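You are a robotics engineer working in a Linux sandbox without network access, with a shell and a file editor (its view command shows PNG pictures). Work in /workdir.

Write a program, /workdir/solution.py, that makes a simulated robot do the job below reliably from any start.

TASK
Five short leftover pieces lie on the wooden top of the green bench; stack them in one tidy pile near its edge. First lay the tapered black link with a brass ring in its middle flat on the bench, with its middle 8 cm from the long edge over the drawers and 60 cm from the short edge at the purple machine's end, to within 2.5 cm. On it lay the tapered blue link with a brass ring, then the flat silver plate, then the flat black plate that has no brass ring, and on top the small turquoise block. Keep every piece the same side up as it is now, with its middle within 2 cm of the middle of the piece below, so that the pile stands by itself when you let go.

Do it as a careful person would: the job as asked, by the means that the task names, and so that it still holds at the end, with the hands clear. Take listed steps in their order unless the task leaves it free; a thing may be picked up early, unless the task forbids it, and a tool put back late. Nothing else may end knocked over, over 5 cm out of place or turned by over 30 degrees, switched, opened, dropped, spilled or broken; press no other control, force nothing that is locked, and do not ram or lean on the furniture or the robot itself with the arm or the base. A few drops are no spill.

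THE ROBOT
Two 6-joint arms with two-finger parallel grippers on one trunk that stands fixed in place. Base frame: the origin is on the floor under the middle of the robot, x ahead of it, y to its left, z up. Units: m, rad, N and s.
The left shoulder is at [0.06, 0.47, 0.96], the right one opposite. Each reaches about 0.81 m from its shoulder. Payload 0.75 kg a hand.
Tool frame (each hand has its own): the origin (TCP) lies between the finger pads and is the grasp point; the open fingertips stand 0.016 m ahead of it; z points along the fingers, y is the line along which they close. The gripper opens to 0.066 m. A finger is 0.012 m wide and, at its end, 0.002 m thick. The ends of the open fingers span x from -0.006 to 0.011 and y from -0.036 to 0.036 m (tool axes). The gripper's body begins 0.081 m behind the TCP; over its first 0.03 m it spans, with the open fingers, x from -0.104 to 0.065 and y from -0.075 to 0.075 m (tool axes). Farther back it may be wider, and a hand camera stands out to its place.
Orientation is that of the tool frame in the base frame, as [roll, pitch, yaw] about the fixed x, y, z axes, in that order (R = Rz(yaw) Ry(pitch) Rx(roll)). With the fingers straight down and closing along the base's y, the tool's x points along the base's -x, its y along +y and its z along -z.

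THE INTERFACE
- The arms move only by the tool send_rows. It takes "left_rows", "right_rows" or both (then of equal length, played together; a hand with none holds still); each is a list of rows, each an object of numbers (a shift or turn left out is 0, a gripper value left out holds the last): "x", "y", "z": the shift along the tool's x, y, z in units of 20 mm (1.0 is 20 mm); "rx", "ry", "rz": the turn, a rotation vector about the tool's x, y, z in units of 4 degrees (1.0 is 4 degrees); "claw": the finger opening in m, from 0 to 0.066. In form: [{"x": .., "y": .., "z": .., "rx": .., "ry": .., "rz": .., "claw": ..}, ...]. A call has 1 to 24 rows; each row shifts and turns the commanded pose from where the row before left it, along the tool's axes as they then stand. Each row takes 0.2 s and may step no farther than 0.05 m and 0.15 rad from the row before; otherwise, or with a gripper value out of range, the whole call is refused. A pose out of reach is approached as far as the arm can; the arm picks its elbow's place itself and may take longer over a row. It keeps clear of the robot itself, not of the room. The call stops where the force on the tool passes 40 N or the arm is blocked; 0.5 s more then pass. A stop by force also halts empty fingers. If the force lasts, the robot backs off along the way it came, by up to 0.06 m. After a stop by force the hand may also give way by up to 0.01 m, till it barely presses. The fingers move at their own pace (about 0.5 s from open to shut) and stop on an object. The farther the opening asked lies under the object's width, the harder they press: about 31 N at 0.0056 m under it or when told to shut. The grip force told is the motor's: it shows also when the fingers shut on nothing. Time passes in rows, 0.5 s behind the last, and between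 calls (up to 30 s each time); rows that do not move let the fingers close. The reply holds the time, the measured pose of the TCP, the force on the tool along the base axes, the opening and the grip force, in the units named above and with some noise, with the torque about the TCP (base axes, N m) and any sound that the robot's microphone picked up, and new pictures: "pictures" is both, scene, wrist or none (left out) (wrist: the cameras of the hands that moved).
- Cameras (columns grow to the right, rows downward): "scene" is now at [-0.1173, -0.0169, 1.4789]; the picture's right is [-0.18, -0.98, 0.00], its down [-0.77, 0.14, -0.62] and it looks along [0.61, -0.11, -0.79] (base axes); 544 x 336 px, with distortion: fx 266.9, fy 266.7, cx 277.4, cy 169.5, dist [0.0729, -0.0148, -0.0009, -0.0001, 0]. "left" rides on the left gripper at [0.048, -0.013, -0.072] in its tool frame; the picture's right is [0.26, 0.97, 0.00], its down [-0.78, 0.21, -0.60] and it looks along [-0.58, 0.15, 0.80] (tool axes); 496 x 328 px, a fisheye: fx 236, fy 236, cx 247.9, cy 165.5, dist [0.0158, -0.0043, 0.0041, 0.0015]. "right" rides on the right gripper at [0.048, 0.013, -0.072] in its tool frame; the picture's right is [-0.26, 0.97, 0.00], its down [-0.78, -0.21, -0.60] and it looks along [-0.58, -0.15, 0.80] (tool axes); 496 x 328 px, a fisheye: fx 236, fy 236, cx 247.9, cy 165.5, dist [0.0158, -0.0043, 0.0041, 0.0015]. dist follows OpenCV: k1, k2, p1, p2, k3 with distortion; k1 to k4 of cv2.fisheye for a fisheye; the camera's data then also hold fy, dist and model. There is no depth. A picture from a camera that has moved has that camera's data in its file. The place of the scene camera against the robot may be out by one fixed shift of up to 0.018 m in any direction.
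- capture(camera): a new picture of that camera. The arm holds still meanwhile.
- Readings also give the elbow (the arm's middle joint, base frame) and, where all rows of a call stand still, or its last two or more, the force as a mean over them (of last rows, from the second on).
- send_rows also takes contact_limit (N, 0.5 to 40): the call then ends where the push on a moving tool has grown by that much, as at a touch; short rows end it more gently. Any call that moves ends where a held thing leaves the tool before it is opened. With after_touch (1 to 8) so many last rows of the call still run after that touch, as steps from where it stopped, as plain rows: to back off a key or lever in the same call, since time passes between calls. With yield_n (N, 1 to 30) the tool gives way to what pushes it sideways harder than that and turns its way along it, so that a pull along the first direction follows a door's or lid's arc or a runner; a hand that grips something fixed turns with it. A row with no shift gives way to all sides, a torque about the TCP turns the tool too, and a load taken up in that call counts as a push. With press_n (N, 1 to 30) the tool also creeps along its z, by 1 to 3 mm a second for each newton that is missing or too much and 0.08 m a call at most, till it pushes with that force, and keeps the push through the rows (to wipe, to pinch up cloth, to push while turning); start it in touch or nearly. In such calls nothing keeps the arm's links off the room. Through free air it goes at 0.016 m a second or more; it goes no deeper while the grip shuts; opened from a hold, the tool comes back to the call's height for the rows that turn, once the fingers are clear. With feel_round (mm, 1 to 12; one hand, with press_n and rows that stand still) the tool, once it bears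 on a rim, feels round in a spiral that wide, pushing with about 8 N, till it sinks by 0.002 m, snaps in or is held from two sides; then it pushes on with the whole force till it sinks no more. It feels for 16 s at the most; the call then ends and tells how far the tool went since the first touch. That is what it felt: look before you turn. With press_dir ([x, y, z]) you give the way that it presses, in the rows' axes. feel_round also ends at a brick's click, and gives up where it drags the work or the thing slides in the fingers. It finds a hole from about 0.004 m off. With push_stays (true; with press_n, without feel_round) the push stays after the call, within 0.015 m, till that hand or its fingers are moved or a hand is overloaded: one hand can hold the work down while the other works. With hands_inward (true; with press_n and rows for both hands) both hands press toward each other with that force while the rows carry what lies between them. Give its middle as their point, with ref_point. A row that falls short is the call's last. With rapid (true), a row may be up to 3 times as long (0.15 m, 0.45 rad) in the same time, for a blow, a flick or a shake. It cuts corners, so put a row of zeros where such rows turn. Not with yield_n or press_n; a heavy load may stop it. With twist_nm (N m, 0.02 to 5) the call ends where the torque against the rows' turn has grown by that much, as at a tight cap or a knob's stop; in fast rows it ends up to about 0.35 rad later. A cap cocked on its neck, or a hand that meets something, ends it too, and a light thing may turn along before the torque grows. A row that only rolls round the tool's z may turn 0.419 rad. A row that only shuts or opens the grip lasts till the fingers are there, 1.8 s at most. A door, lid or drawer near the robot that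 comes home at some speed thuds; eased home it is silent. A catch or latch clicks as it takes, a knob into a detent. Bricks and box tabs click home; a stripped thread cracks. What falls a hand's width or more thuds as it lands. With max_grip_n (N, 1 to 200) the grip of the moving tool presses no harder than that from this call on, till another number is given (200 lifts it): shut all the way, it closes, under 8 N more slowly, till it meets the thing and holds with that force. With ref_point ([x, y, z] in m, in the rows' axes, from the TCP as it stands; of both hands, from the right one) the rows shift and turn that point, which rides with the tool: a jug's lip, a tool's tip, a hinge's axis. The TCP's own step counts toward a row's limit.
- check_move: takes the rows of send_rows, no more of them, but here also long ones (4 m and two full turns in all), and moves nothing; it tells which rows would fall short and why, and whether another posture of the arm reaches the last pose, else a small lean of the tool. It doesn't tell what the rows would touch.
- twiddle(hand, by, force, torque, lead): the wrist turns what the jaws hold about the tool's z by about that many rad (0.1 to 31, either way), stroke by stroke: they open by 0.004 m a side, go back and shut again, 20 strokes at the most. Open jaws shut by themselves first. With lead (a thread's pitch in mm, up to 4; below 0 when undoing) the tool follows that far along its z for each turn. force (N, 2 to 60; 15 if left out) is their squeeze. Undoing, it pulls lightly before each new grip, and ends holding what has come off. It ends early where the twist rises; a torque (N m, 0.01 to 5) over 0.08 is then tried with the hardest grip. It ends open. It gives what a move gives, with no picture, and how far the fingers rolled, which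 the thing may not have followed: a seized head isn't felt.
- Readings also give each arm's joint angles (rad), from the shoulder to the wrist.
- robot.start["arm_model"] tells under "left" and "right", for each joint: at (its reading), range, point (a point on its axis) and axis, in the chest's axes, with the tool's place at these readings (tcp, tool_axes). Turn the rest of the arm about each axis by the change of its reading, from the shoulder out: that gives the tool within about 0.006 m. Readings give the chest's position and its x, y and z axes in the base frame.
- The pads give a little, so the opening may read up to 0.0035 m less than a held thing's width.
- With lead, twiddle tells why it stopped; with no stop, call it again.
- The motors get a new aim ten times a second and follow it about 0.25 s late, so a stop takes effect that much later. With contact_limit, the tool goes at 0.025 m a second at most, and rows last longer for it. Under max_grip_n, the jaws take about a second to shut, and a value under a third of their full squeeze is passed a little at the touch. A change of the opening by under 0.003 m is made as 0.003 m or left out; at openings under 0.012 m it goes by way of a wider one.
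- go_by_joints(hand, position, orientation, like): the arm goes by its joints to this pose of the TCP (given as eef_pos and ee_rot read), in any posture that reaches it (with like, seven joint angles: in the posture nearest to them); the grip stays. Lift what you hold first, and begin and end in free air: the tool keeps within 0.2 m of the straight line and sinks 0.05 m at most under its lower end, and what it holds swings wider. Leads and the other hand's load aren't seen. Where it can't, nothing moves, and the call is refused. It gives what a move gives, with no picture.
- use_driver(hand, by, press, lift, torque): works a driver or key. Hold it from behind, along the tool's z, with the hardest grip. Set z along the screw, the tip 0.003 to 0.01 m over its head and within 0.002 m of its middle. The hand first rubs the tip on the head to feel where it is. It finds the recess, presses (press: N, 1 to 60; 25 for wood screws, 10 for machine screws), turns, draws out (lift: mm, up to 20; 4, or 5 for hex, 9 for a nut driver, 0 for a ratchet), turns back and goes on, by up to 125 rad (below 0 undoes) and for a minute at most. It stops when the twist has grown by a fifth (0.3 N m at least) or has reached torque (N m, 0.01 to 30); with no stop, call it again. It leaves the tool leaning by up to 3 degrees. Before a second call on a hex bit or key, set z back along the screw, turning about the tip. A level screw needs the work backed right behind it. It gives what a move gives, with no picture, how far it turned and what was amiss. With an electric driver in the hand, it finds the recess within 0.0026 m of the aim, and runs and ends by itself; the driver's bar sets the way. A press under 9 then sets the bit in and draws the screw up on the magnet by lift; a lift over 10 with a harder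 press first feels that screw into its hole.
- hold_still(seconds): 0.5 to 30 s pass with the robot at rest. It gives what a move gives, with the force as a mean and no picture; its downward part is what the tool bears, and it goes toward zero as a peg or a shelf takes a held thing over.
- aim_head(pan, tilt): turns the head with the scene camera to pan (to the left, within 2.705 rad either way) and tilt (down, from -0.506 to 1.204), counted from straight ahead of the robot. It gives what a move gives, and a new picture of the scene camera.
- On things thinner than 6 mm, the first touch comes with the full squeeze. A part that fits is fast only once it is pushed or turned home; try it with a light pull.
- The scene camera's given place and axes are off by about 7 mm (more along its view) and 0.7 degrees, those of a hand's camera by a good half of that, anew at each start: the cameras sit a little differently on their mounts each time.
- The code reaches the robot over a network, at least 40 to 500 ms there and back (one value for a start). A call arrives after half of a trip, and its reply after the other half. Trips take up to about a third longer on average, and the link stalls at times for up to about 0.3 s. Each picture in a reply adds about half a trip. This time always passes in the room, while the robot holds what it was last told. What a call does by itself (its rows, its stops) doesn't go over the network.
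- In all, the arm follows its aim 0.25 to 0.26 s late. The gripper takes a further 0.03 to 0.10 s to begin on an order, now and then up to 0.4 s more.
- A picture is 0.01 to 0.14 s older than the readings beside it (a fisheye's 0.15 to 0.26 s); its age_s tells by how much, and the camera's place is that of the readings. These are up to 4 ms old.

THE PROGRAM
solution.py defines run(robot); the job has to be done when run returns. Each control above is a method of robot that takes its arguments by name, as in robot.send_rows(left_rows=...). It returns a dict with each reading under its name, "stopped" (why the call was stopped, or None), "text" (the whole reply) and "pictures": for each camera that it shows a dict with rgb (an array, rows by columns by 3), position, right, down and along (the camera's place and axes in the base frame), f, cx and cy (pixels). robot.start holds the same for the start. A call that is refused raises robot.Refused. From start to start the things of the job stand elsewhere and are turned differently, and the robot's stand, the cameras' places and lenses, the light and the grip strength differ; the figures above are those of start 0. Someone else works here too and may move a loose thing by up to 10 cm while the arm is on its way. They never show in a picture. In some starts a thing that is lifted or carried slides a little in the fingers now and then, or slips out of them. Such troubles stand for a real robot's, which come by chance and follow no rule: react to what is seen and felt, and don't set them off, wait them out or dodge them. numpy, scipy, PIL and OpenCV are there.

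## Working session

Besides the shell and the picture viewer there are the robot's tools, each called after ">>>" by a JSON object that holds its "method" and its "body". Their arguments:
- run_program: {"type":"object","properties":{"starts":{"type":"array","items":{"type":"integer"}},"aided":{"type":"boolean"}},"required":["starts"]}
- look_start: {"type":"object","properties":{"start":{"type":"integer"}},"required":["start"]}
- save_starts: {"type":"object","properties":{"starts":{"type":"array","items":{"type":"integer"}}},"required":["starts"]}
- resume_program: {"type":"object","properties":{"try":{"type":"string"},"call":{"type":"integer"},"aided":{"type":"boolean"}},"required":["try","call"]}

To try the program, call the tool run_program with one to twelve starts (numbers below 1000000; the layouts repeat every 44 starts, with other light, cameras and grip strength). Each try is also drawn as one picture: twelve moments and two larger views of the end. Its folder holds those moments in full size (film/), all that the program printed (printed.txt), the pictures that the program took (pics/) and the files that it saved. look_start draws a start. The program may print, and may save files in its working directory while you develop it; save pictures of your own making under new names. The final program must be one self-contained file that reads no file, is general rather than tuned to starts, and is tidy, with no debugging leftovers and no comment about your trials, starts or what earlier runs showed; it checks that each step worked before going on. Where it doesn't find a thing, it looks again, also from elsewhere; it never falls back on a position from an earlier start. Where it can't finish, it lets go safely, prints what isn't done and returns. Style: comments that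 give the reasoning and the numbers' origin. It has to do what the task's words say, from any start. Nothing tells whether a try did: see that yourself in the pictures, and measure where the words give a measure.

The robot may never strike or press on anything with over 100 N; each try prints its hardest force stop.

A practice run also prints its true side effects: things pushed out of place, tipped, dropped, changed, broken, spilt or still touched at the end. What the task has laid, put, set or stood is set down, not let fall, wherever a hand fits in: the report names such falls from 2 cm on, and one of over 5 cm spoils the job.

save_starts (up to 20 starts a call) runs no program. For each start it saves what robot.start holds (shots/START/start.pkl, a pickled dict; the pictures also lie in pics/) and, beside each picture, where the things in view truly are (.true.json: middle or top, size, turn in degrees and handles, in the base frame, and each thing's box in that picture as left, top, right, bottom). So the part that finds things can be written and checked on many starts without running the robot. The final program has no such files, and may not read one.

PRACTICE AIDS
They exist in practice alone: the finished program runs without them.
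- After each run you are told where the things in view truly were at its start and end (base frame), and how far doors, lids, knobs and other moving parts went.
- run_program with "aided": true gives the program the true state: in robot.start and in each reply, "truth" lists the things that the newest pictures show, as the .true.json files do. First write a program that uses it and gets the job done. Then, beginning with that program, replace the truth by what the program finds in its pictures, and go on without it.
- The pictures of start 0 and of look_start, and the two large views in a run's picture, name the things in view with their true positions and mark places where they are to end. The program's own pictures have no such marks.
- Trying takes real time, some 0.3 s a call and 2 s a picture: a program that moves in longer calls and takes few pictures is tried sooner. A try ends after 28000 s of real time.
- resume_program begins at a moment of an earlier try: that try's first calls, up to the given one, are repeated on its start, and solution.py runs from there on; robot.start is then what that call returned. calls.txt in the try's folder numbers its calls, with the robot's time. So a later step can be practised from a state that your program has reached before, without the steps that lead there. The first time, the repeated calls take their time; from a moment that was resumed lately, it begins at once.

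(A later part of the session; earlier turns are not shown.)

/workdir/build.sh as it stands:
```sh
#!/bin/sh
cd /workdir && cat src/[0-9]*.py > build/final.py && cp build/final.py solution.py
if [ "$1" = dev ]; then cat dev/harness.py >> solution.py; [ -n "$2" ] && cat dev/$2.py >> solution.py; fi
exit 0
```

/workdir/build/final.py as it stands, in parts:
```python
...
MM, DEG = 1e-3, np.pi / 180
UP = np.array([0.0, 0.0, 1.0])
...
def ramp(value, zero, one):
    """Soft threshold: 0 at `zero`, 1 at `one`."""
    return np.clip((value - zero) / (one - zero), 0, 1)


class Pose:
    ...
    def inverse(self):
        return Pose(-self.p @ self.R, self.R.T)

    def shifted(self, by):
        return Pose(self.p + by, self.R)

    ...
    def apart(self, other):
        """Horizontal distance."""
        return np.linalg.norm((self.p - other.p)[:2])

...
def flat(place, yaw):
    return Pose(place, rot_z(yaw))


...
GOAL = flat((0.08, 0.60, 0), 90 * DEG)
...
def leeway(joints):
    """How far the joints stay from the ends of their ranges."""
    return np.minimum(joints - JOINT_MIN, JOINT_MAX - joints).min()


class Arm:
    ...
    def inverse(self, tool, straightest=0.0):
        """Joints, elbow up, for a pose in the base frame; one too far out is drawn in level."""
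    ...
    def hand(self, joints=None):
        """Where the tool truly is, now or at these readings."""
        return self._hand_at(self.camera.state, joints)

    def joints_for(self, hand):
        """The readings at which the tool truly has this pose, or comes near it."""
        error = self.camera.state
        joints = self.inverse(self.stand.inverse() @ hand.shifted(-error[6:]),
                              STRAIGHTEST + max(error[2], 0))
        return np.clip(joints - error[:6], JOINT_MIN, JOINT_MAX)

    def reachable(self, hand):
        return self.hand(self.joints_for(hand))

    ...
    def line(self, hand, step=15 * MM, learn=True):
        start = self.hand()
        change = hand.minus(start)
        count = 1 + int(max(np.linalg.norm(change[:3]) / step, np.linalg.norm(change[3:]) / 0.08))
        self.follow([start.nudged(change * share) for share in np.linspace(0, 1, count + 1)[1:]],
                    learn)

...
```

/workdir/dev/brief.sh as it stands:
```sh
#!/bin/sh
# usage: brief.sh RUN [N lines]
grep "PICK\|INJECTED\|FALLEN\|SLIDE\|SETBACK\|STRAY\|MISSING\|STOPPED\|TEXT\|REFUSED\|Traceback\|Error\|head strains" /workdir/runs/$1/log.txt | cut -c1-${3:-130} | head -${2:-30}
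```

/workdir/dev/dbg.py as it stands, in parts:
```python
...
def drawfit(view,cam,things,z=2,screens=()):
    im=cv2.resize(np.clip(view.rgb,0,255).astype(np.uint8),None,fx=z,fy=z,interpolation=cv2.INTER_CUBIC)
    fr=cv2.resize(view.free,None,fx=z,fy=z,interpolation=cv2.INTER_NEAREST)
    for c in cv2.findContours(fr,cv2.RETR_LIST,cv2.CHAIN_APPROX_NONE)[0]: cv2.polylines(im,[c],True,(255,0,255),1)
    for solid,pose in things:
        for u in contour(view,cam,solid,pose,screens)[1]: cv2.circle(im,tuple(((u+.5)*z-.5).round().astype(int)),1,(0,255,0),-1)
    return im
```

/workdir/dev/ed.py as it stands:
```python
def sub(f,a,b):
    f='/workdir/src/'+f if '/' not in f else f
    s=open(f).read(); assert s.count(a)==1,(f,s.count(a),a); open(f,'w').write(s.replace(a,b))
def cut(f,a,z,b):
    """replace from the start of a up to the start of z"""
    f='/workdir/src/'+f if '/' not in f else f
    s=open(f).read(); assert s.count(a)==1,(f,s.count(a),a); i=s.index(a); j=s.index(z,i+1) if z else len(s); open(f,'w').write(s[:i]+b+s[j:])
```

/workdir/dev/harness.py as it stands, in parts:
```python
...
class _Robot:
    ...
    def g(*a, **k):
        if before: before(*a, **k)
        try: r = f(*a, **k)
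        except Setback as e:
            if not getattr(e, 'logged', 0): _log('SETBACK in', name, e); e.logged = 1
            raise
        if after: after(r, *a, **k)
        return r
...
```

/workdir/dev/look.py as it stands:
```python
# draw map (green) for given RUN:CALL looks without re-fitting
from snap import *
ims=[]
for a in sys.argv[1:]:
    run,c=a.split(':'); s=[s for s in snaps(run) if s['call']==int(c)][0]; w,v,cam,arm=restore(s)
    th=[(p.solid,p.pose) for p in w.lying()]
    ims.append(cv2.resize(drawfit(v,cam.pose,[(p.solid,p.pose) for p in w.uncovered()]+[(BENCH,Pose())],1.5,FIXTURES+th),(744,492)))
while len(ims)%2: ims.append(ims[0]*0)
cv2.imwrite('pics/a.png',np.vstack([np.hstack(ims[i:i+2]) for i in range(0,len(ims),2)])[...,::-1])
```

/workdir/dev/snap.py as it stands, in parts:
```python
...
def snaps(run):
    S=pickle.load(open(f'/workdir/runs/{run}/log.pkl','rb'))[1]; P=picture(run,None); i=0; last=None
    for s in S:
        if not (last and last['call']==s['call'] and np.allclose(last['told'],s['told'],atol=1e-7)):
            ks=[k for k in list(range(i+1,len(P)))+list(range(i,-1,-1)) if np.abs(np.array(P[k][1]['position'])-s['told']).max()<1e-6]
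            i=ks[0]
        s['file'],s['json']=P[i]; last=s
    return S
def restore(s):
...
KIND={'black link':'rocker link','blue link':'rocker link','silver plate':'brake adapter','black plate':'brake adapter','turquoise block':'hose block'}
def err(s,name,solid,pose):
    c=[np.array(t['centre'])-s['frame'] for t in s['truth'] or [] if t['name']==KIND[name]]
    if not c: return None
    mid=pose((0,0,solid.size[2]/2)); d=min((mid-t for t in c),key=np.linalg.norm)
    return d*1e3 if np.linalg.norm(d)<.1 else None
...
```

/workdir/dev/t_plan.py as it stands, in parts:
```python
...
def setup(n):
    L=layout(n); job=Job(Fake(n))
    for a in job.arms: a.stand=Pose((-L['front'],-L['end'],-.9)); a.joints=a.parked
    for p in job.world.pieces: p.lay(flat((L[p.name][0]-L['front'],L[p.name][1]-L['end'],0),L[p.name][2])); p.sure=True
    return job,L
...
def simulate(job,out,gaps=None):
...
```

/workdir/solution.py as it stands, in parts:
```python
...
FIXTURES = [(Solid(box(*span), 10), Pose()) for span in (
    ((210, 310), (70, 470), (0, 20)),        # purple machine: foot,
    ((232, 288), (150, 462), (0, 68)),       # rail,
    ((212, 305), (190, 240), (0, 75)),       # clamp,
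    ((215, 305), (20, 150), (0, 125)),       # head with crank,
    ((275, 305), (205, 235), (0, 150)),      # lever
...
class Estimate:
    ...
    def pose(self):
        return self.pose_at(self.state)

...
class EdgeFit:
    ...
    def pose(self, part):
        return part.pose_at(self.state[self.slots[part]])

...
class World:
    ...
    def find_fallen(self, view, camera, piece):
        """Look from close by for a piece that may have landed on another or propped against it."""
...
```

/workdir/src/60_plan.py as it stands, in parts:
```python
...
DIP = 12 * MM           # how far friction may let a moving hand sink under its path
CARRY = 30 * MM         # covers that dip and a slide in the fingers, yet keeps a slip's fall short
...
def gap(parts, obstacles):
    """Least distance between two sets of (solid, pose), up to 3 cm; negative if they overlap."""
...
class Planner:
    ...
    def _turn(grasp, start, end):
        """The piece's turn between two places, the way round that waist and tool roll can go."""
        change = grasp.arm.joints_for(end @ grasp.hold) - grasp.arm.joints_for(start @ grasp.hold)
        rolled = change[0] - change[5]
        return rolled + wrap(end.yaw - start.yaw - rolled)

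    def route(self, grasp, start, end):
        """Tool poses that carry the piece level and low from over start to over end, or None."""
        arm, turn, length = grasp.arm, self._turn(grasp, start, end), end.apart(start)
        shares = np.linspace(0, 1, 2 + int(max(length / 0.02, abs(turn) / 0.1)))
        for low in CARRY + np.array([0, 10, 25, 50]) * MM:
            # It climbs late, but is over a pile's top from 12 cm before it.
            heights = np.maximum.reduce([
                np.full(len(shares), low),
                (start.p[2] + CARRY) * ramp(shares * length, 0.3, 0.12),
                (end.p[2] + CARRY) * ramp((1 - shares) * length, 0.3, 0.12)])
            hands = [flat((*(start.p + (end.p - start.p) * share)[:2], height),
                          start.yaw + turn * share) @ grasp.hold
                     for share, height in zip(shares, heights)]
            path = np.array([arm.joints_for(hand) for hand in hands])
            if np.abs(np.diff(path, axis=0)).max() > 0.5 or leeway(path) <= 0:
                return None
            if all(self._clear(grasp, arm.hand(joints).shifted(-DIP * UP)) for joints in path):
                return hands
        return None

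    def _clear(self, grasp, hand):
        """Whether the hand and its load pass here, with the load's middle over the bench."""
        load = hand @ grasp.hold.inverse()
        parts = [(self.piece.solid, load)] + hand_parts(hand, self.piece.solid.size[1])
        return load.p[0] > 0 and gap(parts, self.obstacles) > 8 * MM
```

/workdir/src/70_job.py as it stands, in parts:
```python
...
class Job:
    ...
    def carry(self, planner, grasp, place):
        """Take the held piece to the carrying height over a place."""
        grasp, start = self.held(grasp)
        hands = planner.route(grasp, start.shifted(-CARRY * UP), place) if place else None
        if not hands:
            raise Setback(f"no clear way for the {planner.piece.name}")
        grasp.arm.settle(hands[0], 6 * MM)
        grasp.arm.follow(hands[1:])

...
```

```bash
cd /workdir && for s in 44 45; do echo "== $s"; dev/brief.sh 014_start$s 70 215 | grep -v "TEXT\|SETBACK in _send"; done
```

```text
== 44
 15 PICK black link right lean 35 skew 0 aside 0 q [0.61 1.05 0.61 0.54 1.16 2.03]
 34 INJECTED drop of black link on silver plate [83.6 342.7 10.0] outside by 22
 38 FALLEN black link sure sc 75/100 78/100 76/100 71/100 65/100 59/100 53/100 47/100 tilt [5.4 1.9] blal[77 341 8] 62 err[-1.7 4.9 1.8] 0.1 TILT8
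 44 PICK black link right lean 28 skew 0 aside 0 q [0.32 0.29 1.80 0.54 0.79 2.03]
 81 PICK blue link left lean 22 skew 0 aside 0 q [-0.32 0.73 1.12 -0.39 1.19 -1.77]
 97 STOPPED stopped in row 6 (left hand): the held thing left the tool; the commanded pose is now the measured one
100 FALLEN blue link sure sc 83/100 79/100 72/100 65/100 58/100 52/100 46/100 41/100 tilt [0.0 0.0] blul[175 838 0] 87 err[-0.6 5.8 -0.0] -0.0
106 PICK blue link left lean -22 skew 0 aside 0 q [-0.31 0.72 1.14 -0.44 1.17 1.39]
126 INJECTED drop of blue link on black plate [96.0 1004.4 10.0] outside by 12
130 FALLEN blue link  sc 82/97 86/93 84/89 79/84 72/77 64/71 59/69 55/57 tilt [0.0 0.0] blul[95 1005 0] 64 err[59.8 -8.9 -0.0] -8.1 TILT180
135 PICK blue link left lean 22 skew 0 aside 0 q [0.07 0.28 1.81 -0.42 1.20 -1.08]
171 PICK silver plate right lean 30 skew 0 aside 0 q [0.41 0.48 1.58 0.61 0.98 1.62]
185 STOPPED stopped in row 6 (right hand): the held thing left the tool; the commanded pose is now the measured one
188 FALLEN silver plate sure sc 86/100 78/100 72/100 63/100 55/100 49/100 47/100 48/98 tilt [0.0 0.0] silp[75 405 0] 90 err[-2.5 1.1 -0.0] -0.2
194 PICK silver plate right lean -22 skew 0 aside 0 q [0.47 0.49 1.51 0.43 1.02 -1.34]
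199 FALLEN silver plate  sc 49/100 48/100 47/100 46/100 43/100 40/100 42/96 39/100 tilt [-0.0 -0.0] silp[75 405 0] 90 err[-2.0 1.0 0.0] -0.3
199 SETBACK in pick the silver plate isn't where it was
206 SLIDE[0.0 25.0 0.0] silver plate right lean 0 skew 0 aside 0 q [0.62 0.60 1.27 0.02 1.30 -0.98]
213 FALLEN silver plate sure sc 89/54 80/48 47/84 43/80 44/75 51/63 51/61 57/52 tilt [0.0 0.0] silp[39 367 0] 92 err[-3.8 2.8 -0.0] 0.2
213 SETBACK in slide the silver plate isn't where it was
220 PICK silver plate right lean 30 skew 0 aside 0 q [0.36 0.37 1.73 0.64 1.00 1.53]
238 STOPPED stopped in row 13 (right hand): the held thing left the tool; the commanded pose is now the measured one
241 FALLEN silver plate sure sc 76/83 78/82 75/81 69/82 67/78 63/76 58/75 55/72 tilt [0.3 -7.2] silp[157 603 -1] 82 err[-2.3 2.5 -1.5] -0.5
247 SLIDE[-0.0 -40.0 0.0] silver plate right lean 31 skew 0 aside 0 q [0.72 0.98 0.72 0.32 1.00 2.27]
274 PICK silver plate right lean 30 skew 0 aside 0 q [0.63 0.99 0.70 0.43 1.15 2.15]
317 PICK black plate left lean 22 skew 0 aside 0 q [-0.11 0.83 0.94 -0.08 1.72 -0.16]
331 STOPPED stopped in row 5 (left hand): the held thing left the tool; the commanded pose is now the measured one
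334 FALLEN black plate sure sc 77/100 71/100 69/100 67/100 65/100 61/100 59/100 55/99 tilt [0.0 0.0] blap[147 1006 0] -0 err[-0.7 5.9 -0.0] -0.1
340 PICK black plate left lean -22 skew 0 aside 0 q [-0.17 0.33 1.75 0.06 0.66 -0.29]
357 STOPPED stopped in row 1 (left hand): the held thing left the tool; the commanded pose is now the measured one
360 FALLEN black plate sure sc 94/100 85/99 75/99 68/99 72/80 66/75 52/89 49/100 tilt [0.0 0.0] blap[147 1005 0] -3 err[-0.2 5.1 -0.0] 0.4
365 SLIDE[-0.0 -25.0 0.0] black plate left lean 0 skew 0 aside 0 q [-0.14 0.53 1.36 -0.04 1.22 -0.15]
384 PICK black plate left lean -22 skew 0 aside 0 q [-0.16 0.86 0.90 -0.09 1.74 2.97]
426 PICK turquoise block left lean 40 skew 0 aside 0 q [-0.47 0.98 0.77 -0.72 1.10 -1.87]
448 INJECTED drop of turquoise block on black plate [101.1 559.2 52.1] outside by 8
452 FALLEN turquoise block sure sc 68/100 70/100 72/100 73/100 70/100 65/100 60/100 54/100 tilt [2.3 -10.8] turb[94 480 21] 71 err[-4.8 13.9 15.3] 1.1 TILT90
458 PICK turquoise block right lean 32 skew 0 aside 0 q [0.67 0.46 1.57 0.30 0.58 2.28]
464 FALLEN turquoise block sure sc 83/100 79/100 74/100 67/100 60/100 54/100 48/100 42/100 tilt [1.2 55.0] turb[90 474 -1] 70 err[1.5 4.6 -13.3] -0.2 TILT90
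464 SETBACK in pick the turquoise block isn't where it was
== 45
 17 PICK black link right lean 12 skew 0 aside 0 q [0.92 0.50 1.46 0.15 1.02 2.42]
 35 INJECTED drop of black link on silver plate [149.6 307.0 10.0] outside by 12
 39 FALLEN black link  sc 82/100 81/100 77/100 72/100 64/100 57/100 51/100 45/100 tilt [0.0 0.0] blal[150 306 0] 101 err[16.0 -0.2 -0.0] 2.9 TILT180
 44 SLIDE[-21.7 12.5 0.0] black link right lean -0 skew 0 aside 0 q [0.46 0.45 1.48 -0.04 1.19 -1.32]
 67 PICK black link right lean 12 skew 0 aside 0 q [0.41 0.39 1.63 0.18 1.05 1.63]
101 PICK blue link left lean 12 skew 0 aside 0 q [-0.68 0.34 1.70 -0.19 0.98 -2.16]
119 INJECTED drop of blue link on black plate [257.7 952.7 10.0] outside by 45
123 FALLEN blue link sure sc 87/100 86/100 80/100 72/100 65/100 58/100 52/100 46/100 tilt [-6.8 -0.3] blul[254 950 6] 92 err[-2.1 2.0 1.1] 1.1 TILT6
129 PICK blue link left lean 18 skew 0 aside 0 q [-0.12 0.73 1.08 -0.30 1.29 -1.66]
171 SLIDE[-25.0 0.0 0.0] silver plate right lean -0 skew 0 aside 0 q [0.50 0.64 1.22 -0.05 1.25 0.40]
191 PICK silver plate right lean 12 skew 0 aside 4 q [0.44 0.52 1.43 0.16 1.06 1.82]
210 INJECTED drop of silver plate on blue link [104.2 599.2 32.0] outside by 1
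214 FALLEN silver plate sure sc 92/100 82/100 81/100 74/100 66/100 62/96 54/100 47/100 tilt [0.0 0.0] silp[126 597 0] 90
221 SLIDE[25.0 0.0 0.0] silver plate right lean 22 skew 0 aside 0 q [0.84 0.87 0.86 0.23 1.09 2.23]
243 SLIDE[12.5 -21.7 0.0] silver plate left lean 30 skew 0 aside 0 q [-0.75 0.86 0.92 -0.41 1.03 -2.19]
264 PICK silver plate right lean 22 skew 0 aside 0 q [0.78 0.94 0.77 0.24 1.13 2.18]
302 PICK black plate left lean -22 skew 0 aside 0 q [-0.42 0.62 1.32 0.24 0.86 -0.57]
319 INJECTED drop of black plate on silver plate [112.7 640.4 42.0] outside by 6
323 FALLEN black plate  sc 52/100 52/100 50/100 47/100 44/100 40/100 36/100 32/100 tilt [0.0 0.0] blap[113 641 0] 37 err[-21.3 -20.4 -22.0] -8.3 TILT35
330 PICK black plate left lean 22 skew 0 aside 0 q [-0.71 1.03 0.59 -0.34 1.58 -1.46]
341 FALLEN black plate sure sc 69/100 66/100 63/100 60/100 60/94 54/90 50/69 50/95 tilt [-32.7 -1.1] blap[134 660 13] 44 err[1.7 1.5 -9.6] -1.2 TILT35
341 SETBACK in pick the black plate isn't where it was
350 PICK black plate left lean -47 skew 0 aside 4 q [-0.55 1.11 0.55 -0.78 1.70 1.74]
366 FALLEN black plate sure sc 59/100 56/100 59/100 63/92 44/100 50/99 2/2 19/100 tilt [-33.2 0.5] blap[131 658 21] 45 err[-0.5 -0.5 -1.8] -0.3 TILT35
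366 SETBACK in pick the black plate isn't where it was
375 SLIDE[52.0 -30.0 0.0] black plate left lean 24 skew 0 aside 0 q [-0.60 0.63 1.35 -0.83 0.87 -2.67]
400 PICK black plate left lean -22 skew 0 aside 0 q [-0.97 1.05 0.55 0.42 1.51 -1.59]
447 PICK turquoise block left lean -45 skew 0 aside 4 q [-0.39 1.17 0.46 -0.72 1.27 1.29]
471 STOPPED stopped in row 3 (left hand): the force on the tool passed its limit at 40 N (the readings are from after the stop); the commanded pose is now the measured one
472 STOPPED stopped in row 3 (left hand): the force on the tool passed its limit at 40 N (the readings are from after the stop); the commanded pose is now the measured one
474 INJECTED drop of turquoise block on black plate [120.4 599.0 51.8] outside by 12
478 FALLEN turquoise block  sc 10/0 7/1 3/1 2/2 2/2 4/1 2/3 20/100 tilt [0.0 0.0] turb[119 600 0] 81
483 PICK turquoise block left lean 40 skew 0 aside 4 q [-0.81 0.67 1.34 -0.69 0.73 -1.96]
489 FALLEN turquoise block  sc 0/19 10/0 16/0 10/0 7/1 50/-0 5/1 50/0 tilt [0.0 -0.0] turb[81 612 -0] 89
489 SETBACK in pick the turquoise block isn't where it was
497 PICK turquoise block left lean -45 skew 0 aside 4 q [-0.79 0.66 1.40 -0.86 0.69 1.35]
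503 FALLEN turquoise block  sc 4/100 0/56 0/31 1/7 1/7 1/5 1/3 1/3 tilt [0.0 -0.0] turb[81 612 -0] 90
503 SETBACK in pick the turquoise block isn't where it was
510 PICK turquoise block left lean -22 skew 0 aside 4 q [-0.88 0.76 1.06 -0.24 1.03 0.76]
515 FALLEN turquoise block  sc 1/5 4/1 3/2 4/1 2/2 2/2 7/1 3/2 tilt [0.0 -0.0] turb[80 612 -0] 89
515 SETBACK in pick the turquoise block isn't where it was
522 PICK turquoise block left lean 40 skew 0 aside 4 q [-0.81 0.67 1.34 -0.69 0.73 -1.96]
528 FALLEN turquoise block  sc 0/21 50/0 10/0 50/-0 50/-0 50/0 5/1 16/0 tilt [0.0 -0.0] turb[80 612 -0] 89
528 SETBACK in pick the turquoise block isn't where it was
536 PICK turquoise block left lean -45 skew 0 aside 4 q [-0.79 0.66 1.40 -0.87 0.69 1.35]
541 FALLEN turquoise block  sc 4/100 0/56 0/29 1/7 1/6 1/7 2/3 2/3 tilt [0.0 -0.0] turb[80 612 -0] 89
541 SETBACK in pick the turquoise block isn't where it was
548 PICK turquoise block right lean 22 skew 0 aside 7 q [0.92 0.82 0.97 0.21 1.01 2.30]
554 FALLEN turquoise block  sc 1/7 1/6 1/4 1/4 1/4 1/6 1/5 1/4 tilt [0.0 -0.0] turb[80 612 -0] 89
554 SETBACK in pick the turquoise block isn't where it was
562 PICK turquoise block left lean -45 skew 20 aside 0 q [-0.67 1.05 0.68 -0.47 0.74 0.70]
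```

```bash
cd /workdir && for f in runs/0*/log.txt; do n=$(grep -c "STOPPED.*held thing left" $f); [ $n -gt 0 ] && echo "$f $n"; done; ls runs | wc -l; cat dev/t_plan.py; export PYTHONPATH=$PYTHONPATH:dev; python3 dev/look.py 014_start45:478 014_start45:483 014_start45:489 014_start45:503
```

```text
runs/012_start8/log.txt 2
runs/013_start48/log.txt 1
runs/013_start49/log.txt 1
runs/014_start44/log.txt 5
47
import pickle,time; from dbg import *; from truth import layout
np.set_printoptions(precision=2,suppress=True,linewidth=170)
class Fake:
    def __init__(s,n): s.start=pickle.load(open(f'/workdir/shots/{n}/start.pkl','rb'))
def setup(n):
    L=layout(n); job=Job(Fake(n))
    for a in job.arms: a.stand=Pose((-L['front'],-L['end'],-.9)); a.joints=a.parked
    for p in job.world.pieces: p.lay(flat((L[p.name][0]-L['front'],L[p.name][1]-L['end'],0),L[p.name][2])); p.sure=True
    return job,L
def desc(g,pose):
    R=(pose@g.hold).R; q=g.arm.joints_for(pose@g.hold)
    return "%s l%d s%d a%d e%.2f"%(g.arm.side[0],round(np.arcsin(R[2,0])/DEG),g.skew,round(np.linalg.norm(g.aside)*1e3),q[2])
def simulate(job,out,gaps=None):
    def move(piece,goal):
        t=time.time(); pl=Planner(job.world,job.arms,piece,goal); g=pl.choose()
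        if goal and not pl.ends: out.append('NOROOM'); return False
        if not g or pl.cramped(g):
            s=pl.slide()
            if s:
                out.append('SLIDE %s r%.0f %s %s'%(piece.name,pl.room()*1e3,g and round(pl.crowding(g,piece.pose,True),1),(s[1][:2]*1e3).round())); piece.lay(piece.pose.shifted(s[1])); piece.sure=True; return True
        if not g: out.append(f'{piece.name}:NONE({time.time()-t:.0f}s)'); return False
        c,place=pl.onward(g,piece.pose); d=desc(g,piece.pose)
        tag='' if goal and place.apart(goal)<1e-3 else ' STOP(%.2f,%.2f)'%tuple(place.p[:2])
        out.append(f'{piece.name[:3]}{piece.name.split()[1][0]} {d}{tag} k{pl.crowding(g,piece.pose,True):.0f}/{pl.crowding(g,place):.0f}'.replace(' s0','').replace(' a0','').replace(' k0/0','')+(f' {time.time()-t:.0f}s' if time.time()-t>10 else ''))
        if gaps is not None: gaps(job,pl,g,place)
        piece.body=None; piece.lay(place,job.world.support_at(place.p)); piece.sure=True; return True
    job.move=move
    try:
        for _ in range(12):
            if not job.step(): return True
    except Setback as e: out.append('FAIL '+str(e))
if __name__=='__main__':
  for n in map(int,sys.argv[1:]):
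    job,L=setup(n); out=[]; simulate(job,out)
    print(n,'f%.2f e%.2f'%(L['front'],L['end']),' | '.join(out),flush=True)
```

View /workdir/pics/a.png

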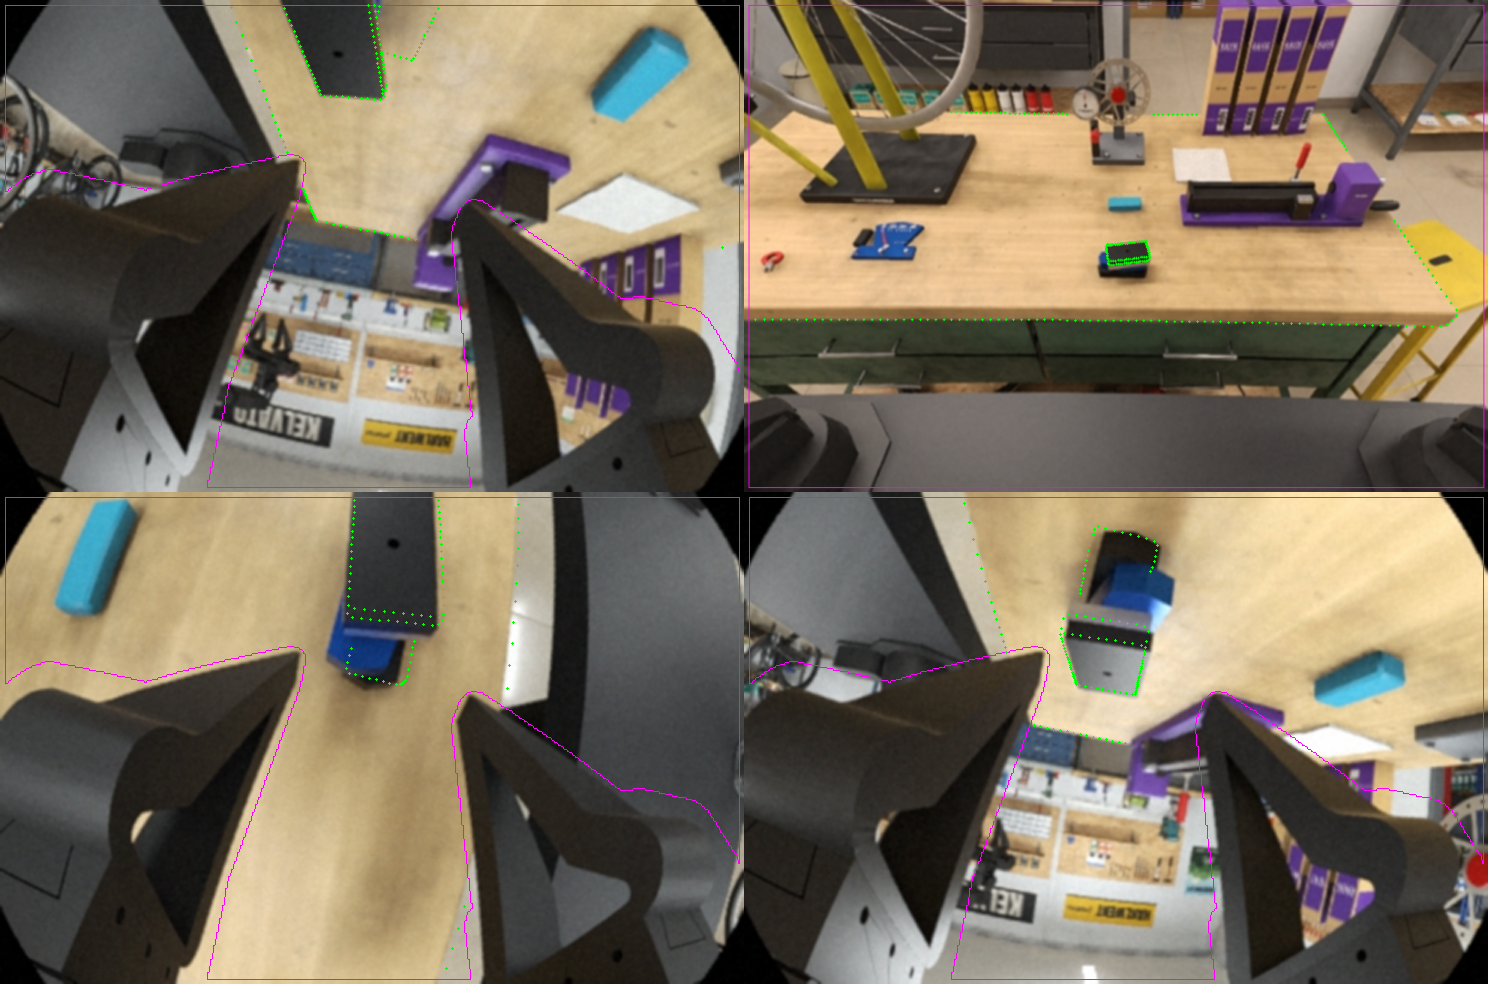

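```bash
cd /workdir && export PYTHONPATH=$PYTHONPATH:dev && cat > dev/t_fall.py <<'E'
from snap import *
import solution as S
runs=[a for a in sys.argv[1:] if ':' not in a]; want=[a for a in sys.argv[1:] if ':' in a]
ims=[]
for run in runs or sorted({a.split(':')[0] for a in want}):
    for s in snaps(run):
        if 'fallen' not in s or (want and f"{run}:{s['call']}" not in want): continue
        w,v,cam,arm=restore(s); p=[p for p in w.pieces if p.name==s['fallen']][0]; p.sure=False
        w.find_fallen(v,cam,p); e=err(s,p.name,p.solid,p.pose)
        c=[t for t in s['truth'] or [] if t['name']==KIND[p.name]]
        t=c and min(c,key=lambda t:np.linalg.norm(np.array(t['centre'])-s['frame']-p.pose.p))
        print(run[4:],s['call'],p.name,'SURE' if p.sure else '----','z%.0f tilt%.0f'%(p.pose.p[2]*1e3,np.degrees(np.arccos(min(p.pose.R[2,2],1)))),'err',e,'true tilt',t and t.get('tilt',0),getattr(w,'dbg',''),flush=True)
        ims.append(cv2.resize(drawfit(v,cam.pose,[(p.solid,p.pose)],1.5,FIXTURES),(620,410)))
if want:
    while len(ims)%3: ims.append(ims[0]*0)
    cv2.imwrite('pics/a.png',np.vstack([np.hstack(ims[i:i+3]) for i in range(0,len(ims),3)])[...,::-1])
E
head -12 dev/dbg.py; python3 dev/t_fall.py 014_start47:43 014_start47:143 014_start47:363 014_start44:130 014_start44:241 014_start45:39 014_start45:323 014_start45:341 014_start44:38
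```

```text
import sys; sys.path.insert(0,'/workdir/build'); import final as S; from final import *
def drawfit(view,cam,things,z=2,screens=()):
    im=cv2.resize(np.clip(view.rgb,0,255).astype(np.uint8),None,fx=z,fy=z,interpolation=cv2.INTER_CUBIC)
    fr=cv2.resize(view.free,None,fx=z,fy=z,interpolation=cv2.INTER_NEAREST)
    for c in cv2.findContours(fr,cv2.RETR_LIST,cv2.CHAIN_APPROX_NONE)[0]: cv2.polylines(im,[c],True,(255,0,255),1)
    for solid,pose in things:
        for u in contour(view,cam,solid,pose,screens)[1]: cv2.circle(im,tuple(((u+.5)*z-.5).round().astype(int)),1,(0,255,0),-1)
    return im
start44 38 black link SURE z8 tilt6 err [-2.1  4.8  1.7] true tilt 8 
start44 130 blue link ---- z0 tilt0 err [59.8 -8.9 -0. ] true tilt 180 
start44 241 silver plate SURE z-2 tilt7 err [-2.6  2.6 -2. ] true tilt 0 
start45 39 black link ---- z0 tilt0 err [16.  -0.2 -0. ] true tilt 180 
start45 323 black plate ---- z0 tilt0 err [-21.3 -20.4 -22. ] true tilt 35 
start45 341 black plate SURE z13 tilt35 err [ 1.6  1.5 -9.9] true tilt 35 
start47 43 black link SURE z0 tilt6 err [ 0.7 -1.   0.2] true tilt 0 
start47 143 blue link ---- z0 tilt0 err [19.8 -4.3 -0. ] true tilt 0 
start47 363 turquoise block SURE z-7 tilt9 err [ 0.5 -4.2 -6.9] true tilt 0 
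```

View /workdir/pics/a.png

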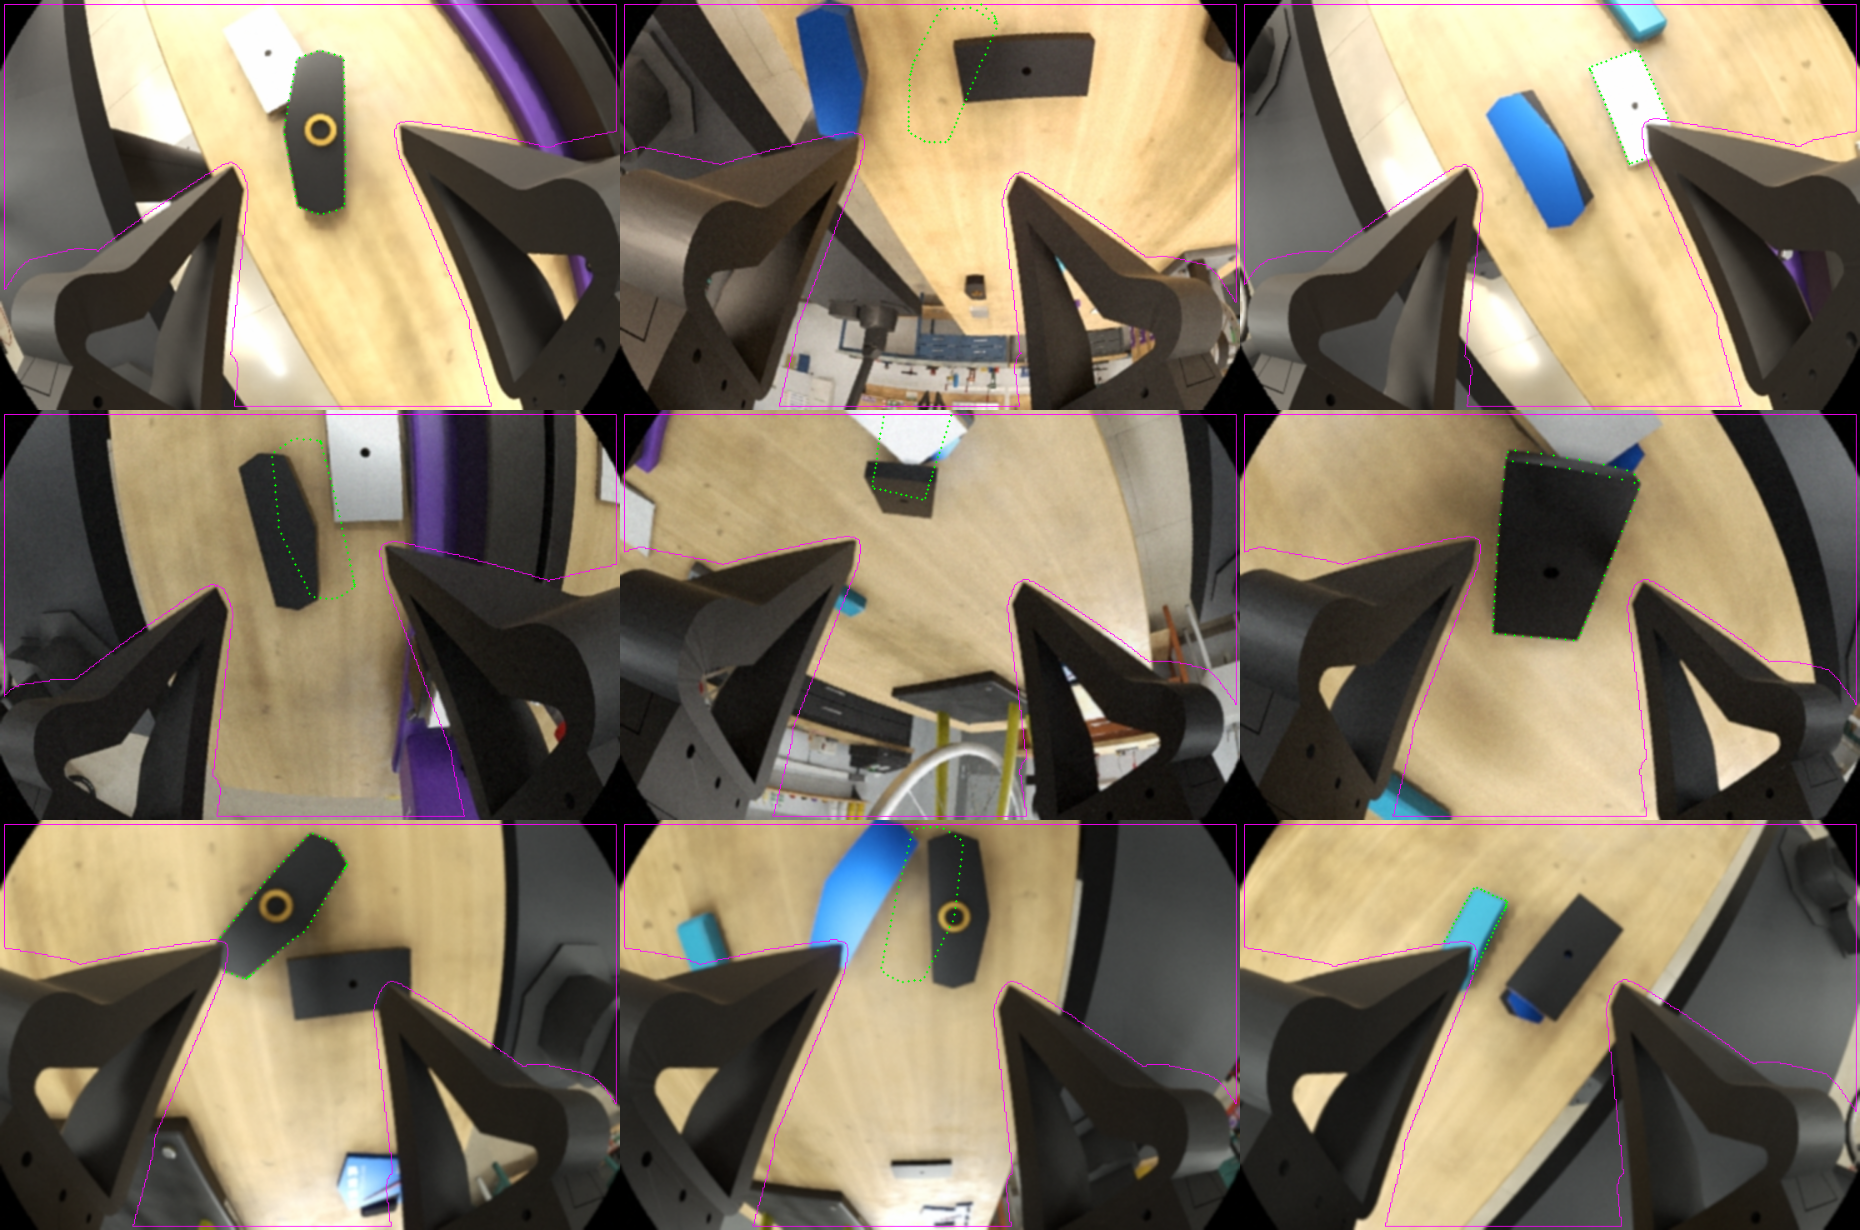

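```bash
cd /workdir && export PYTHONPATH=$PYTHONPATH:dev && python3 - <<'E'
from ed import *
cut('src/60_plan.py','    def route(self, grasp, start, end):','    def _clear(','''    def route(self, grasp, start, end, bow=0.0):
        """Tool poses that carry the piece level and low from over start to over end, or None.

        Halfway, the route lies `bow` to the left of the straight line.
        """
        arm, turn, length = grasp.arm, self._turn(grasp, start, end), end.apart(start)
        shares = np.linspace(0, 1, 2 + int(max((length + abs(bow)) / 0.02, abs(turn) / 0.1)))
        way = end.p - start.p
        places = start.p + np.outer(shares, way) \\
            + np.outer(np.sin(np.pi * shares), np.cross(UP, way) * bow / max(length, MM))
        for low in CARRY + np.array([0, 10, 25, 50]) * MM:
            # It climbs late, but is over a pile's top from 12 cm before it.
            places[:, 2] = np.maximum(low, np.maximum(
                (start.p[2] + CARRY) * ramp(shares * length, 0.3, 0.12),
                (end.p[2] + CARRY) * ramp((1 - shares) * length, 0.3, 0.12)))
            hands = [flat(place, start.yaw + turn * share) @ grasp.hold
                     for place, share in zip(places, shares)]
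            path = np.array([arm.joints_for(hand) for hand in hands])
            if np.abs(np.diff(path, axis=0)).max() > 0.5 or leeway(path) <= 0:
                return None
            if all(self._clear(grasp, arm.hand(joints).shifted(-DIP * UP)) for joints in path):
                return hands
        return None

    def safest_route(self, grasp, start, end):
        """The route that stays most over bare bench, where a piece that slips out lands flat.

        On another's edge it would tumble over; near the bench's edge it might go off it.
        """
        def risk(hands):
            places = [grasp.arm.reachable(hand) @ grasp.hold.inverse() for hand in hands]
            return sum(0.05 + 2 * ramp(place.p[0], 0.06, 0.01) + ramp(gap(
                [(self.piece.solid, flat(place.p * (1, 1, 0), place.yaw))], self.obstacles),
                10 * MM, -5 * MM) for place in places)

        routes = [self.route(grasp, start, end, bow * MM) for bow in range(-120, 121, 20)
                  if abs(bow) * MM <= 0.6 * end.apart(start)]
        return min(filter(None, routes), key=risk, default=None)

''')
sub('src/70_job.py','hands = planner.route(grasp, start.shifted(-CARRY * UP), place) if place else None','hands = planner.safest_route(grasp, start.shifted(-CARRY * UP), place) if place else None')
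E
./build.sh; cat > dev/t_over.py <<'E'
from t_plan import *
tot=np.zeros(5)
def over(pl,g,hands):
    P=[g.arm.reachable(h)@g.hold.inverse() for h in hands]; o=0; L=0; e=0
    for a,b in zip(P,P[1:]):
        d=a.apart(b); L+=d
        if gap([(pl.piece.solid,flat(b.p*(1,1,0),b.yaw))],pl.obstacles)<0 and b.apart(GOAL)>.075: o+=d
        if b.p[0]<.04: e+=d
    return L,o,e,max(p.p[2] for p in P[:len(P)//2])
def gaps(job,pl,g,place):
    a=over(pl,g,pl.route(g,pl.piece.pose,place)); b=over(pl,g,pl.safest_route(g,pl.piece.pose,place))
    tot[:]+=[a[0],a[1],b[0],b[1],b[2]-a[2]]
    res.append('%s %.0f/%.0f>%.0f/%.0f'%(pl.piece.name[:3],a[1]*100,a[0]*100,b[1]*100,b[0]*100))
for n in map(int,sys.argv[1:]):
    job,L=setup(n); out=[]; res=[]; simulate(job,out,gaps); print(n,' '.join(res),flush=True)
print(tot)
E
(python3 dev/t_over.py 0 1 2 3 4 5 6 7 8 9 > /tmp/o1 & python3 dev/t_over.py 10 11 12 13 14 15 16 17 18 19 > /tmp/o2; wait); cat /tmp/o1 /tmp/o2
```

```text
0 bla 0/10>0/10 blu 2/25>2/25 sil 2/20>0/29 bla 2/41>2/41 tur 0/15>0/20
1 bla 0/12>0/17 blu 4/19>0/28 sil 0/26>0/29 bla 0/34>0/35 tur 0/25>0/33
2 bla 0/7>0/7 blu 2/27>0/32 sil 2/22>0/25 bla 2/36>0/40 tur 0/18>0/18
3 bla 0/6>0/6 blu 0/17>0/24 sil 2/28>0/38 bla 2/33>0/42 tur 0/19>0/19
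4 bla 0/12>0/12 blu 4/14>0/22 sil 2/19>0/23 bla 8/22>0/34 tur 0/14>0/14
5 bla 0/8>0/8 blu 2/13>0/18 sil 2/23>0/26 bla 1/22>0/28 tur 0/14>0/20
6 bla 0/10>0/13 blu 0/17>0/23 sil 0/8>0/12 sil 2/20>0/26 bla 0/19>0/28 tur 0/15>0/15 tur 0/13>0/18
7 bla 0/3>0/3 blu 2/20>0/29 sil 0/15>0/17 bla 0/35>0/35 tur 0/13>0/13
8 bla 0/3>0/3 blu 0/11>0/11 sil 2/21>0/25 bla 2/27>0/37 tur 0/26>0/33
9 bla 0/3>0/3 blu 8/25>2/33 sil 2/24>0/27 bla 0/19>0/25 tur 0/25>0/25
[ 9.67  0.56 11.79  0.06 -0.09]
10 bla 0/3>0/3 blu 2/26>0/33 sil 0/19>0/25 bla 2/37>0/45 tur 0/20>0/20
11 bla 0/10>0/10 blu 4/19>0/23 sil 2/13>0/22 bla 0/20>0/29 tur 0/22>0/22
12 bla 0/12>0/12 blu 4/18>2/22 sil 2/16>0/23 bla 14/32>0/39 tur 0/22>0/31
13 bla 0/12>0/12 blu 4/19>0/28 sil 2/27>0/32 bla 0/32>0/41 tur 0/21>0/21
14 bla 0/5>0/5 blu 2/11>2/17 sil 2/35>0/36 bla 2/28>0/29 tur 0/22>0/29
15 bla 0/14>0/14 blu 2/17>0/27 sil 2/28>0/33 bla 0/26>0/31 tur 0/25>0/25
16 bla 0/10>0/10 blu 4/15>0/23 sil 2/12>0/18 bla 2/31>0/39 tur 0/28>0/34
17 bla 0/7>0/7 blu 2/25>0/33 sil 0/12>0/17 bla 2/30>0/39 tur 0/21>0/21
18 bla 0/15>0/15 blu 0/18>0/25 sil 2/13>0/18 bla 0/30>0/37 tur 0/18>0/18
19 bla 0/12>0/12 blu 4/14>0/22 sil 2/25>0/36 bla 0/21>0/29 tur 0/21>0/21 tur 0/13>0/18
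[ 9.99  0.63 12.3   0.04 -0.04]
```

```bash
cd /workdir && export PYTHONPATH=$PYTHONPATH:dev && awk '$1>=198&&$1<=232' runs/014_start47/log.txt | cut -c1-230; echo; awk '$1>=194&&$1<=214' runs/014_start44/log.txt | cut -c1-230;  python3 dev/look.py 014_start44:199 014_start44:213
```

```text
198 look r hand[28 318 19] moved[-0.4 0.3 0.2][-0.3 0.0 0.0] strain[0] sc[78/100] su[100 15]  :: silp[28 322 -0] 90 err[-1.1 -3.3 -0.0] 0.1
199   settle n1 first [0 1 0] miss [0.3 0.6 0.4] lag [1 0 5 -1]
200   grip 0 -> 39.7 hand [28.6 316.9 20.8]
202   load su [100] state [-0.2 0.0 -0.2] [-0.0 0.8 -0.0] open 39.7  LOAD[28.8 320.4 30.1] tilt[0.6 -0.1] err[-1.2 -3.7 0.1] 0.1
202 look r hand[29 316 51] moved[0.2 0.0 0.0][-0.0 -0.1 -0.0] strain[0] sc[] su[5]  LOAD[29.0 320.4 30.1] tilt[0.6 -0.2] err[-1.0 -3.6 0.1] 0.1 :: 
203   settle n1 first [-1 -0 -1] miss [-0.9 -0.1 -0.8] lag [2 -3 5 -1]
204   carried to [72 657 32] 83
210 SETBACK in settle the right hand is held up
210 PUT skew 0
211   load su [100] state [-0.2 0.1 -0.2] [-0.2 0.7 -0.1] open 39.7  LOAD[70.8 656.4 50.4] tilt[-1.1 0.4] err[-2.2 -0.5 1.4] 0.6 TILT2
211 look r hand[75 657 83] moved[4.2 4.4 12.1][1.6 -2.3 -1.5] strain[6] sc[97/46 90/51] su[83 47 90]  LOAD[75.9 661.4 62.6] tilt[0.8 -1.7] err[2.8 4.3 13.6] -0.9 TILT2 :: blul[83 594 16] 88^ err[1.0 -2.7 -0.0] 179.2 TILT180 | turb
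215   settle n4 first [1 -4 -8] miss [-1.3 -2.8 -2.3] lag [15 -3 -3 -10]
216   carried to [160 550 0] 90
217   load su [100] state [-0.2 0.0 -0.2] [-0.2 1.0 -0.0] open 39.7  LOAD[159.6 548.4 48.1] tilt[-0.5 0.5] err[4.7 1.5 9.1] -1.1 TILT4
217 look r hand[154 543 66] moved[-5.8 -1.7 -3.4][-1.2 1.2 1.1] strain[9] sc[88/100 77/41] su[89 74 60]  LOAD[153.3 546.2 44.6] tilt[-1.7 1.7] err[-1.5 -0.6 5.6] 0.1 TILT4 :: blul[79 597 16] 88^ err[-3.0 -0.3 0.2] 179.0 TILT180 | 
219   settle n2 first [-1 1 2] miss [0.3 0.3 -1.2] lag [6 -3 -3 -4]
222   touch miss [1.6 2.1 5.3] F [5.0, 5.3, 8.0]
223   load su [100] state [-0.2 0.1 -1.4] [-0.8 -0.2 0.1] open 39.7  LOAD[161.8 552.1 6.5] tilt[0.1 -0.9] err[-1.3 0.1 6.5] 0.6
224   grip 60 -> 59.8 hand [161.2 547.6 26.3]
226 look r hand[161 527 76] moved[-0.4 -0.1 -0.8][-0.0 0.2 -0.0] strain[0] sc[95/98 87/100 88/27] su[93 50 65 60]  :: blul[79 597 16] 88^ err[-3.2 -0.3 0.3] 179.4 TILT180 | silp[162 550 0] 89 err[-1.0 -1.7 0.0] -0.6 | turb[270 613
232 head strain [0] sc [91/100 87/100 91/100 75/100] su [86 100 80 100 83] []
232 SURVEY blal[74 598 0] 88 err[-6.6 -0.5 0.0] -0.5 | blul[80 597 16] 89^ err[-2.4 -0.4 0.4] 179.5 TILT180 | silp[162 551 0] 90 err[-1.2 -1.4 0.0] -0.5 | blap[127 924 -0] -0 err[-1.3 0.3 -0.0] -0.5 | turb[270 612 -0] 90 err[-1.1 
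232 PICK silver plate right lean 22 skew 0 aside 0 q [0.81 0.87 0.89 0.34 1.14 2.27]

194 head strain [0] sc [92/100 81/100 87/100 76/100] su [97 100 97 100 75] []
194 SURVEY blal[80 606 0] 90 err[-2.2 3.2 0.0] 0.3 | blul[81 604 16] 91^ err[-2.4 4.2 0.1] -180.0 TILT180 | silp[75 405 0] 90 err[-2.0 1.0 0.0] -0.3 | blap[148 1007 -0] 0 err[-0.8 7.4 -0.0] 0.2 | turb[202 686 -0] 90 err[-1.1 2.8 -
194 PICK silver plate right lean -22 skew 0 aside 0 q [0.47 0.49 1.51 0.43 1.02 -1.34]
195   grip 60 -> 59.8 hand [-127.2 -99.5 233.5]
199 look r hand[78 364 104] moved[0.6 -4.4 2.3][-0.2 -0.7 0.2] strain[2 1] sc[23/100 49/100 36/100] su[89 17]  :: turb[201 687 -0] 88 err[-1.7 3.6 -0.0] -1.5
199 FALLEN silver plate  sc 49/100 48/100 47/100 46/100 43/100 40/100 42/96 39/100 tilt [-0.0 -0.0] silp[75 405 0] 90 err[-2.0 1.0 0.0] -0.3
199 SETBACK in pick the silver plate isn't where it was
200   grip 60 -> 59.8 hand [77.9 368.0 100.5]
206 head strain [0] sc [92/100 82/100 87/100 76/100] su [97 100 95 100 76] []
206 SURVEY blal[80 606 0] 90 err[-2.2 3.1 0.0] 0.3 | blul[81 604 16] 91^ err[-2.3 4.1 0.1] 179.9 TILT180 | silp[75 405 0] 90 err[-1.9 1.1 0.0] -0.3 | blap[148 1007 -0] 0 err[-0.8 7.4 -0.0] 0.1 | turb[202 686 -0] 89 err[-1.3 3.4 -0
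206 SLIDE[0.0 25.0 0.0] silver plate right lean 0 skew 0 aside 0 q [0.62 0.60 1.27 0.02 1.30 -0.98]
207   grip 16 -> 15.7 hand [-126.3 -98.8 231.2]
211 look r hand[71 399 106] moved[-2.7 -5.6 -2.3][0.5 -1.1 0.6] strain[1] sc[4/1 75/94] su[100 55]  :: silp[74 405 0] 90 err[-3.0 1.4 0.0] -0.1
212   settle n1 first [-1 0 -4] miss [-0.9 0.1 -3.6] lag [0 1 0 -1]
213 look r hand[73 405 43] moved[0.4 -0.1 -0.1][0.1 0.0 -0.1] strain[0 0] sc[21/100 38/69] su[10]  :: 
213 FALLEN silver plate sure sc 89/54 80/48 47/84 43/80 44/75 51/63 51/61 57/52 tilt [0.0 0.0] silp[39 367 0] 92 err[-3.8 2.8 -0.0] 0.2
213 SETBACK in slide the silver plate isn't where it was
214   grip 16 -> 15.7 hand [72.7 405.4 43.0]
```

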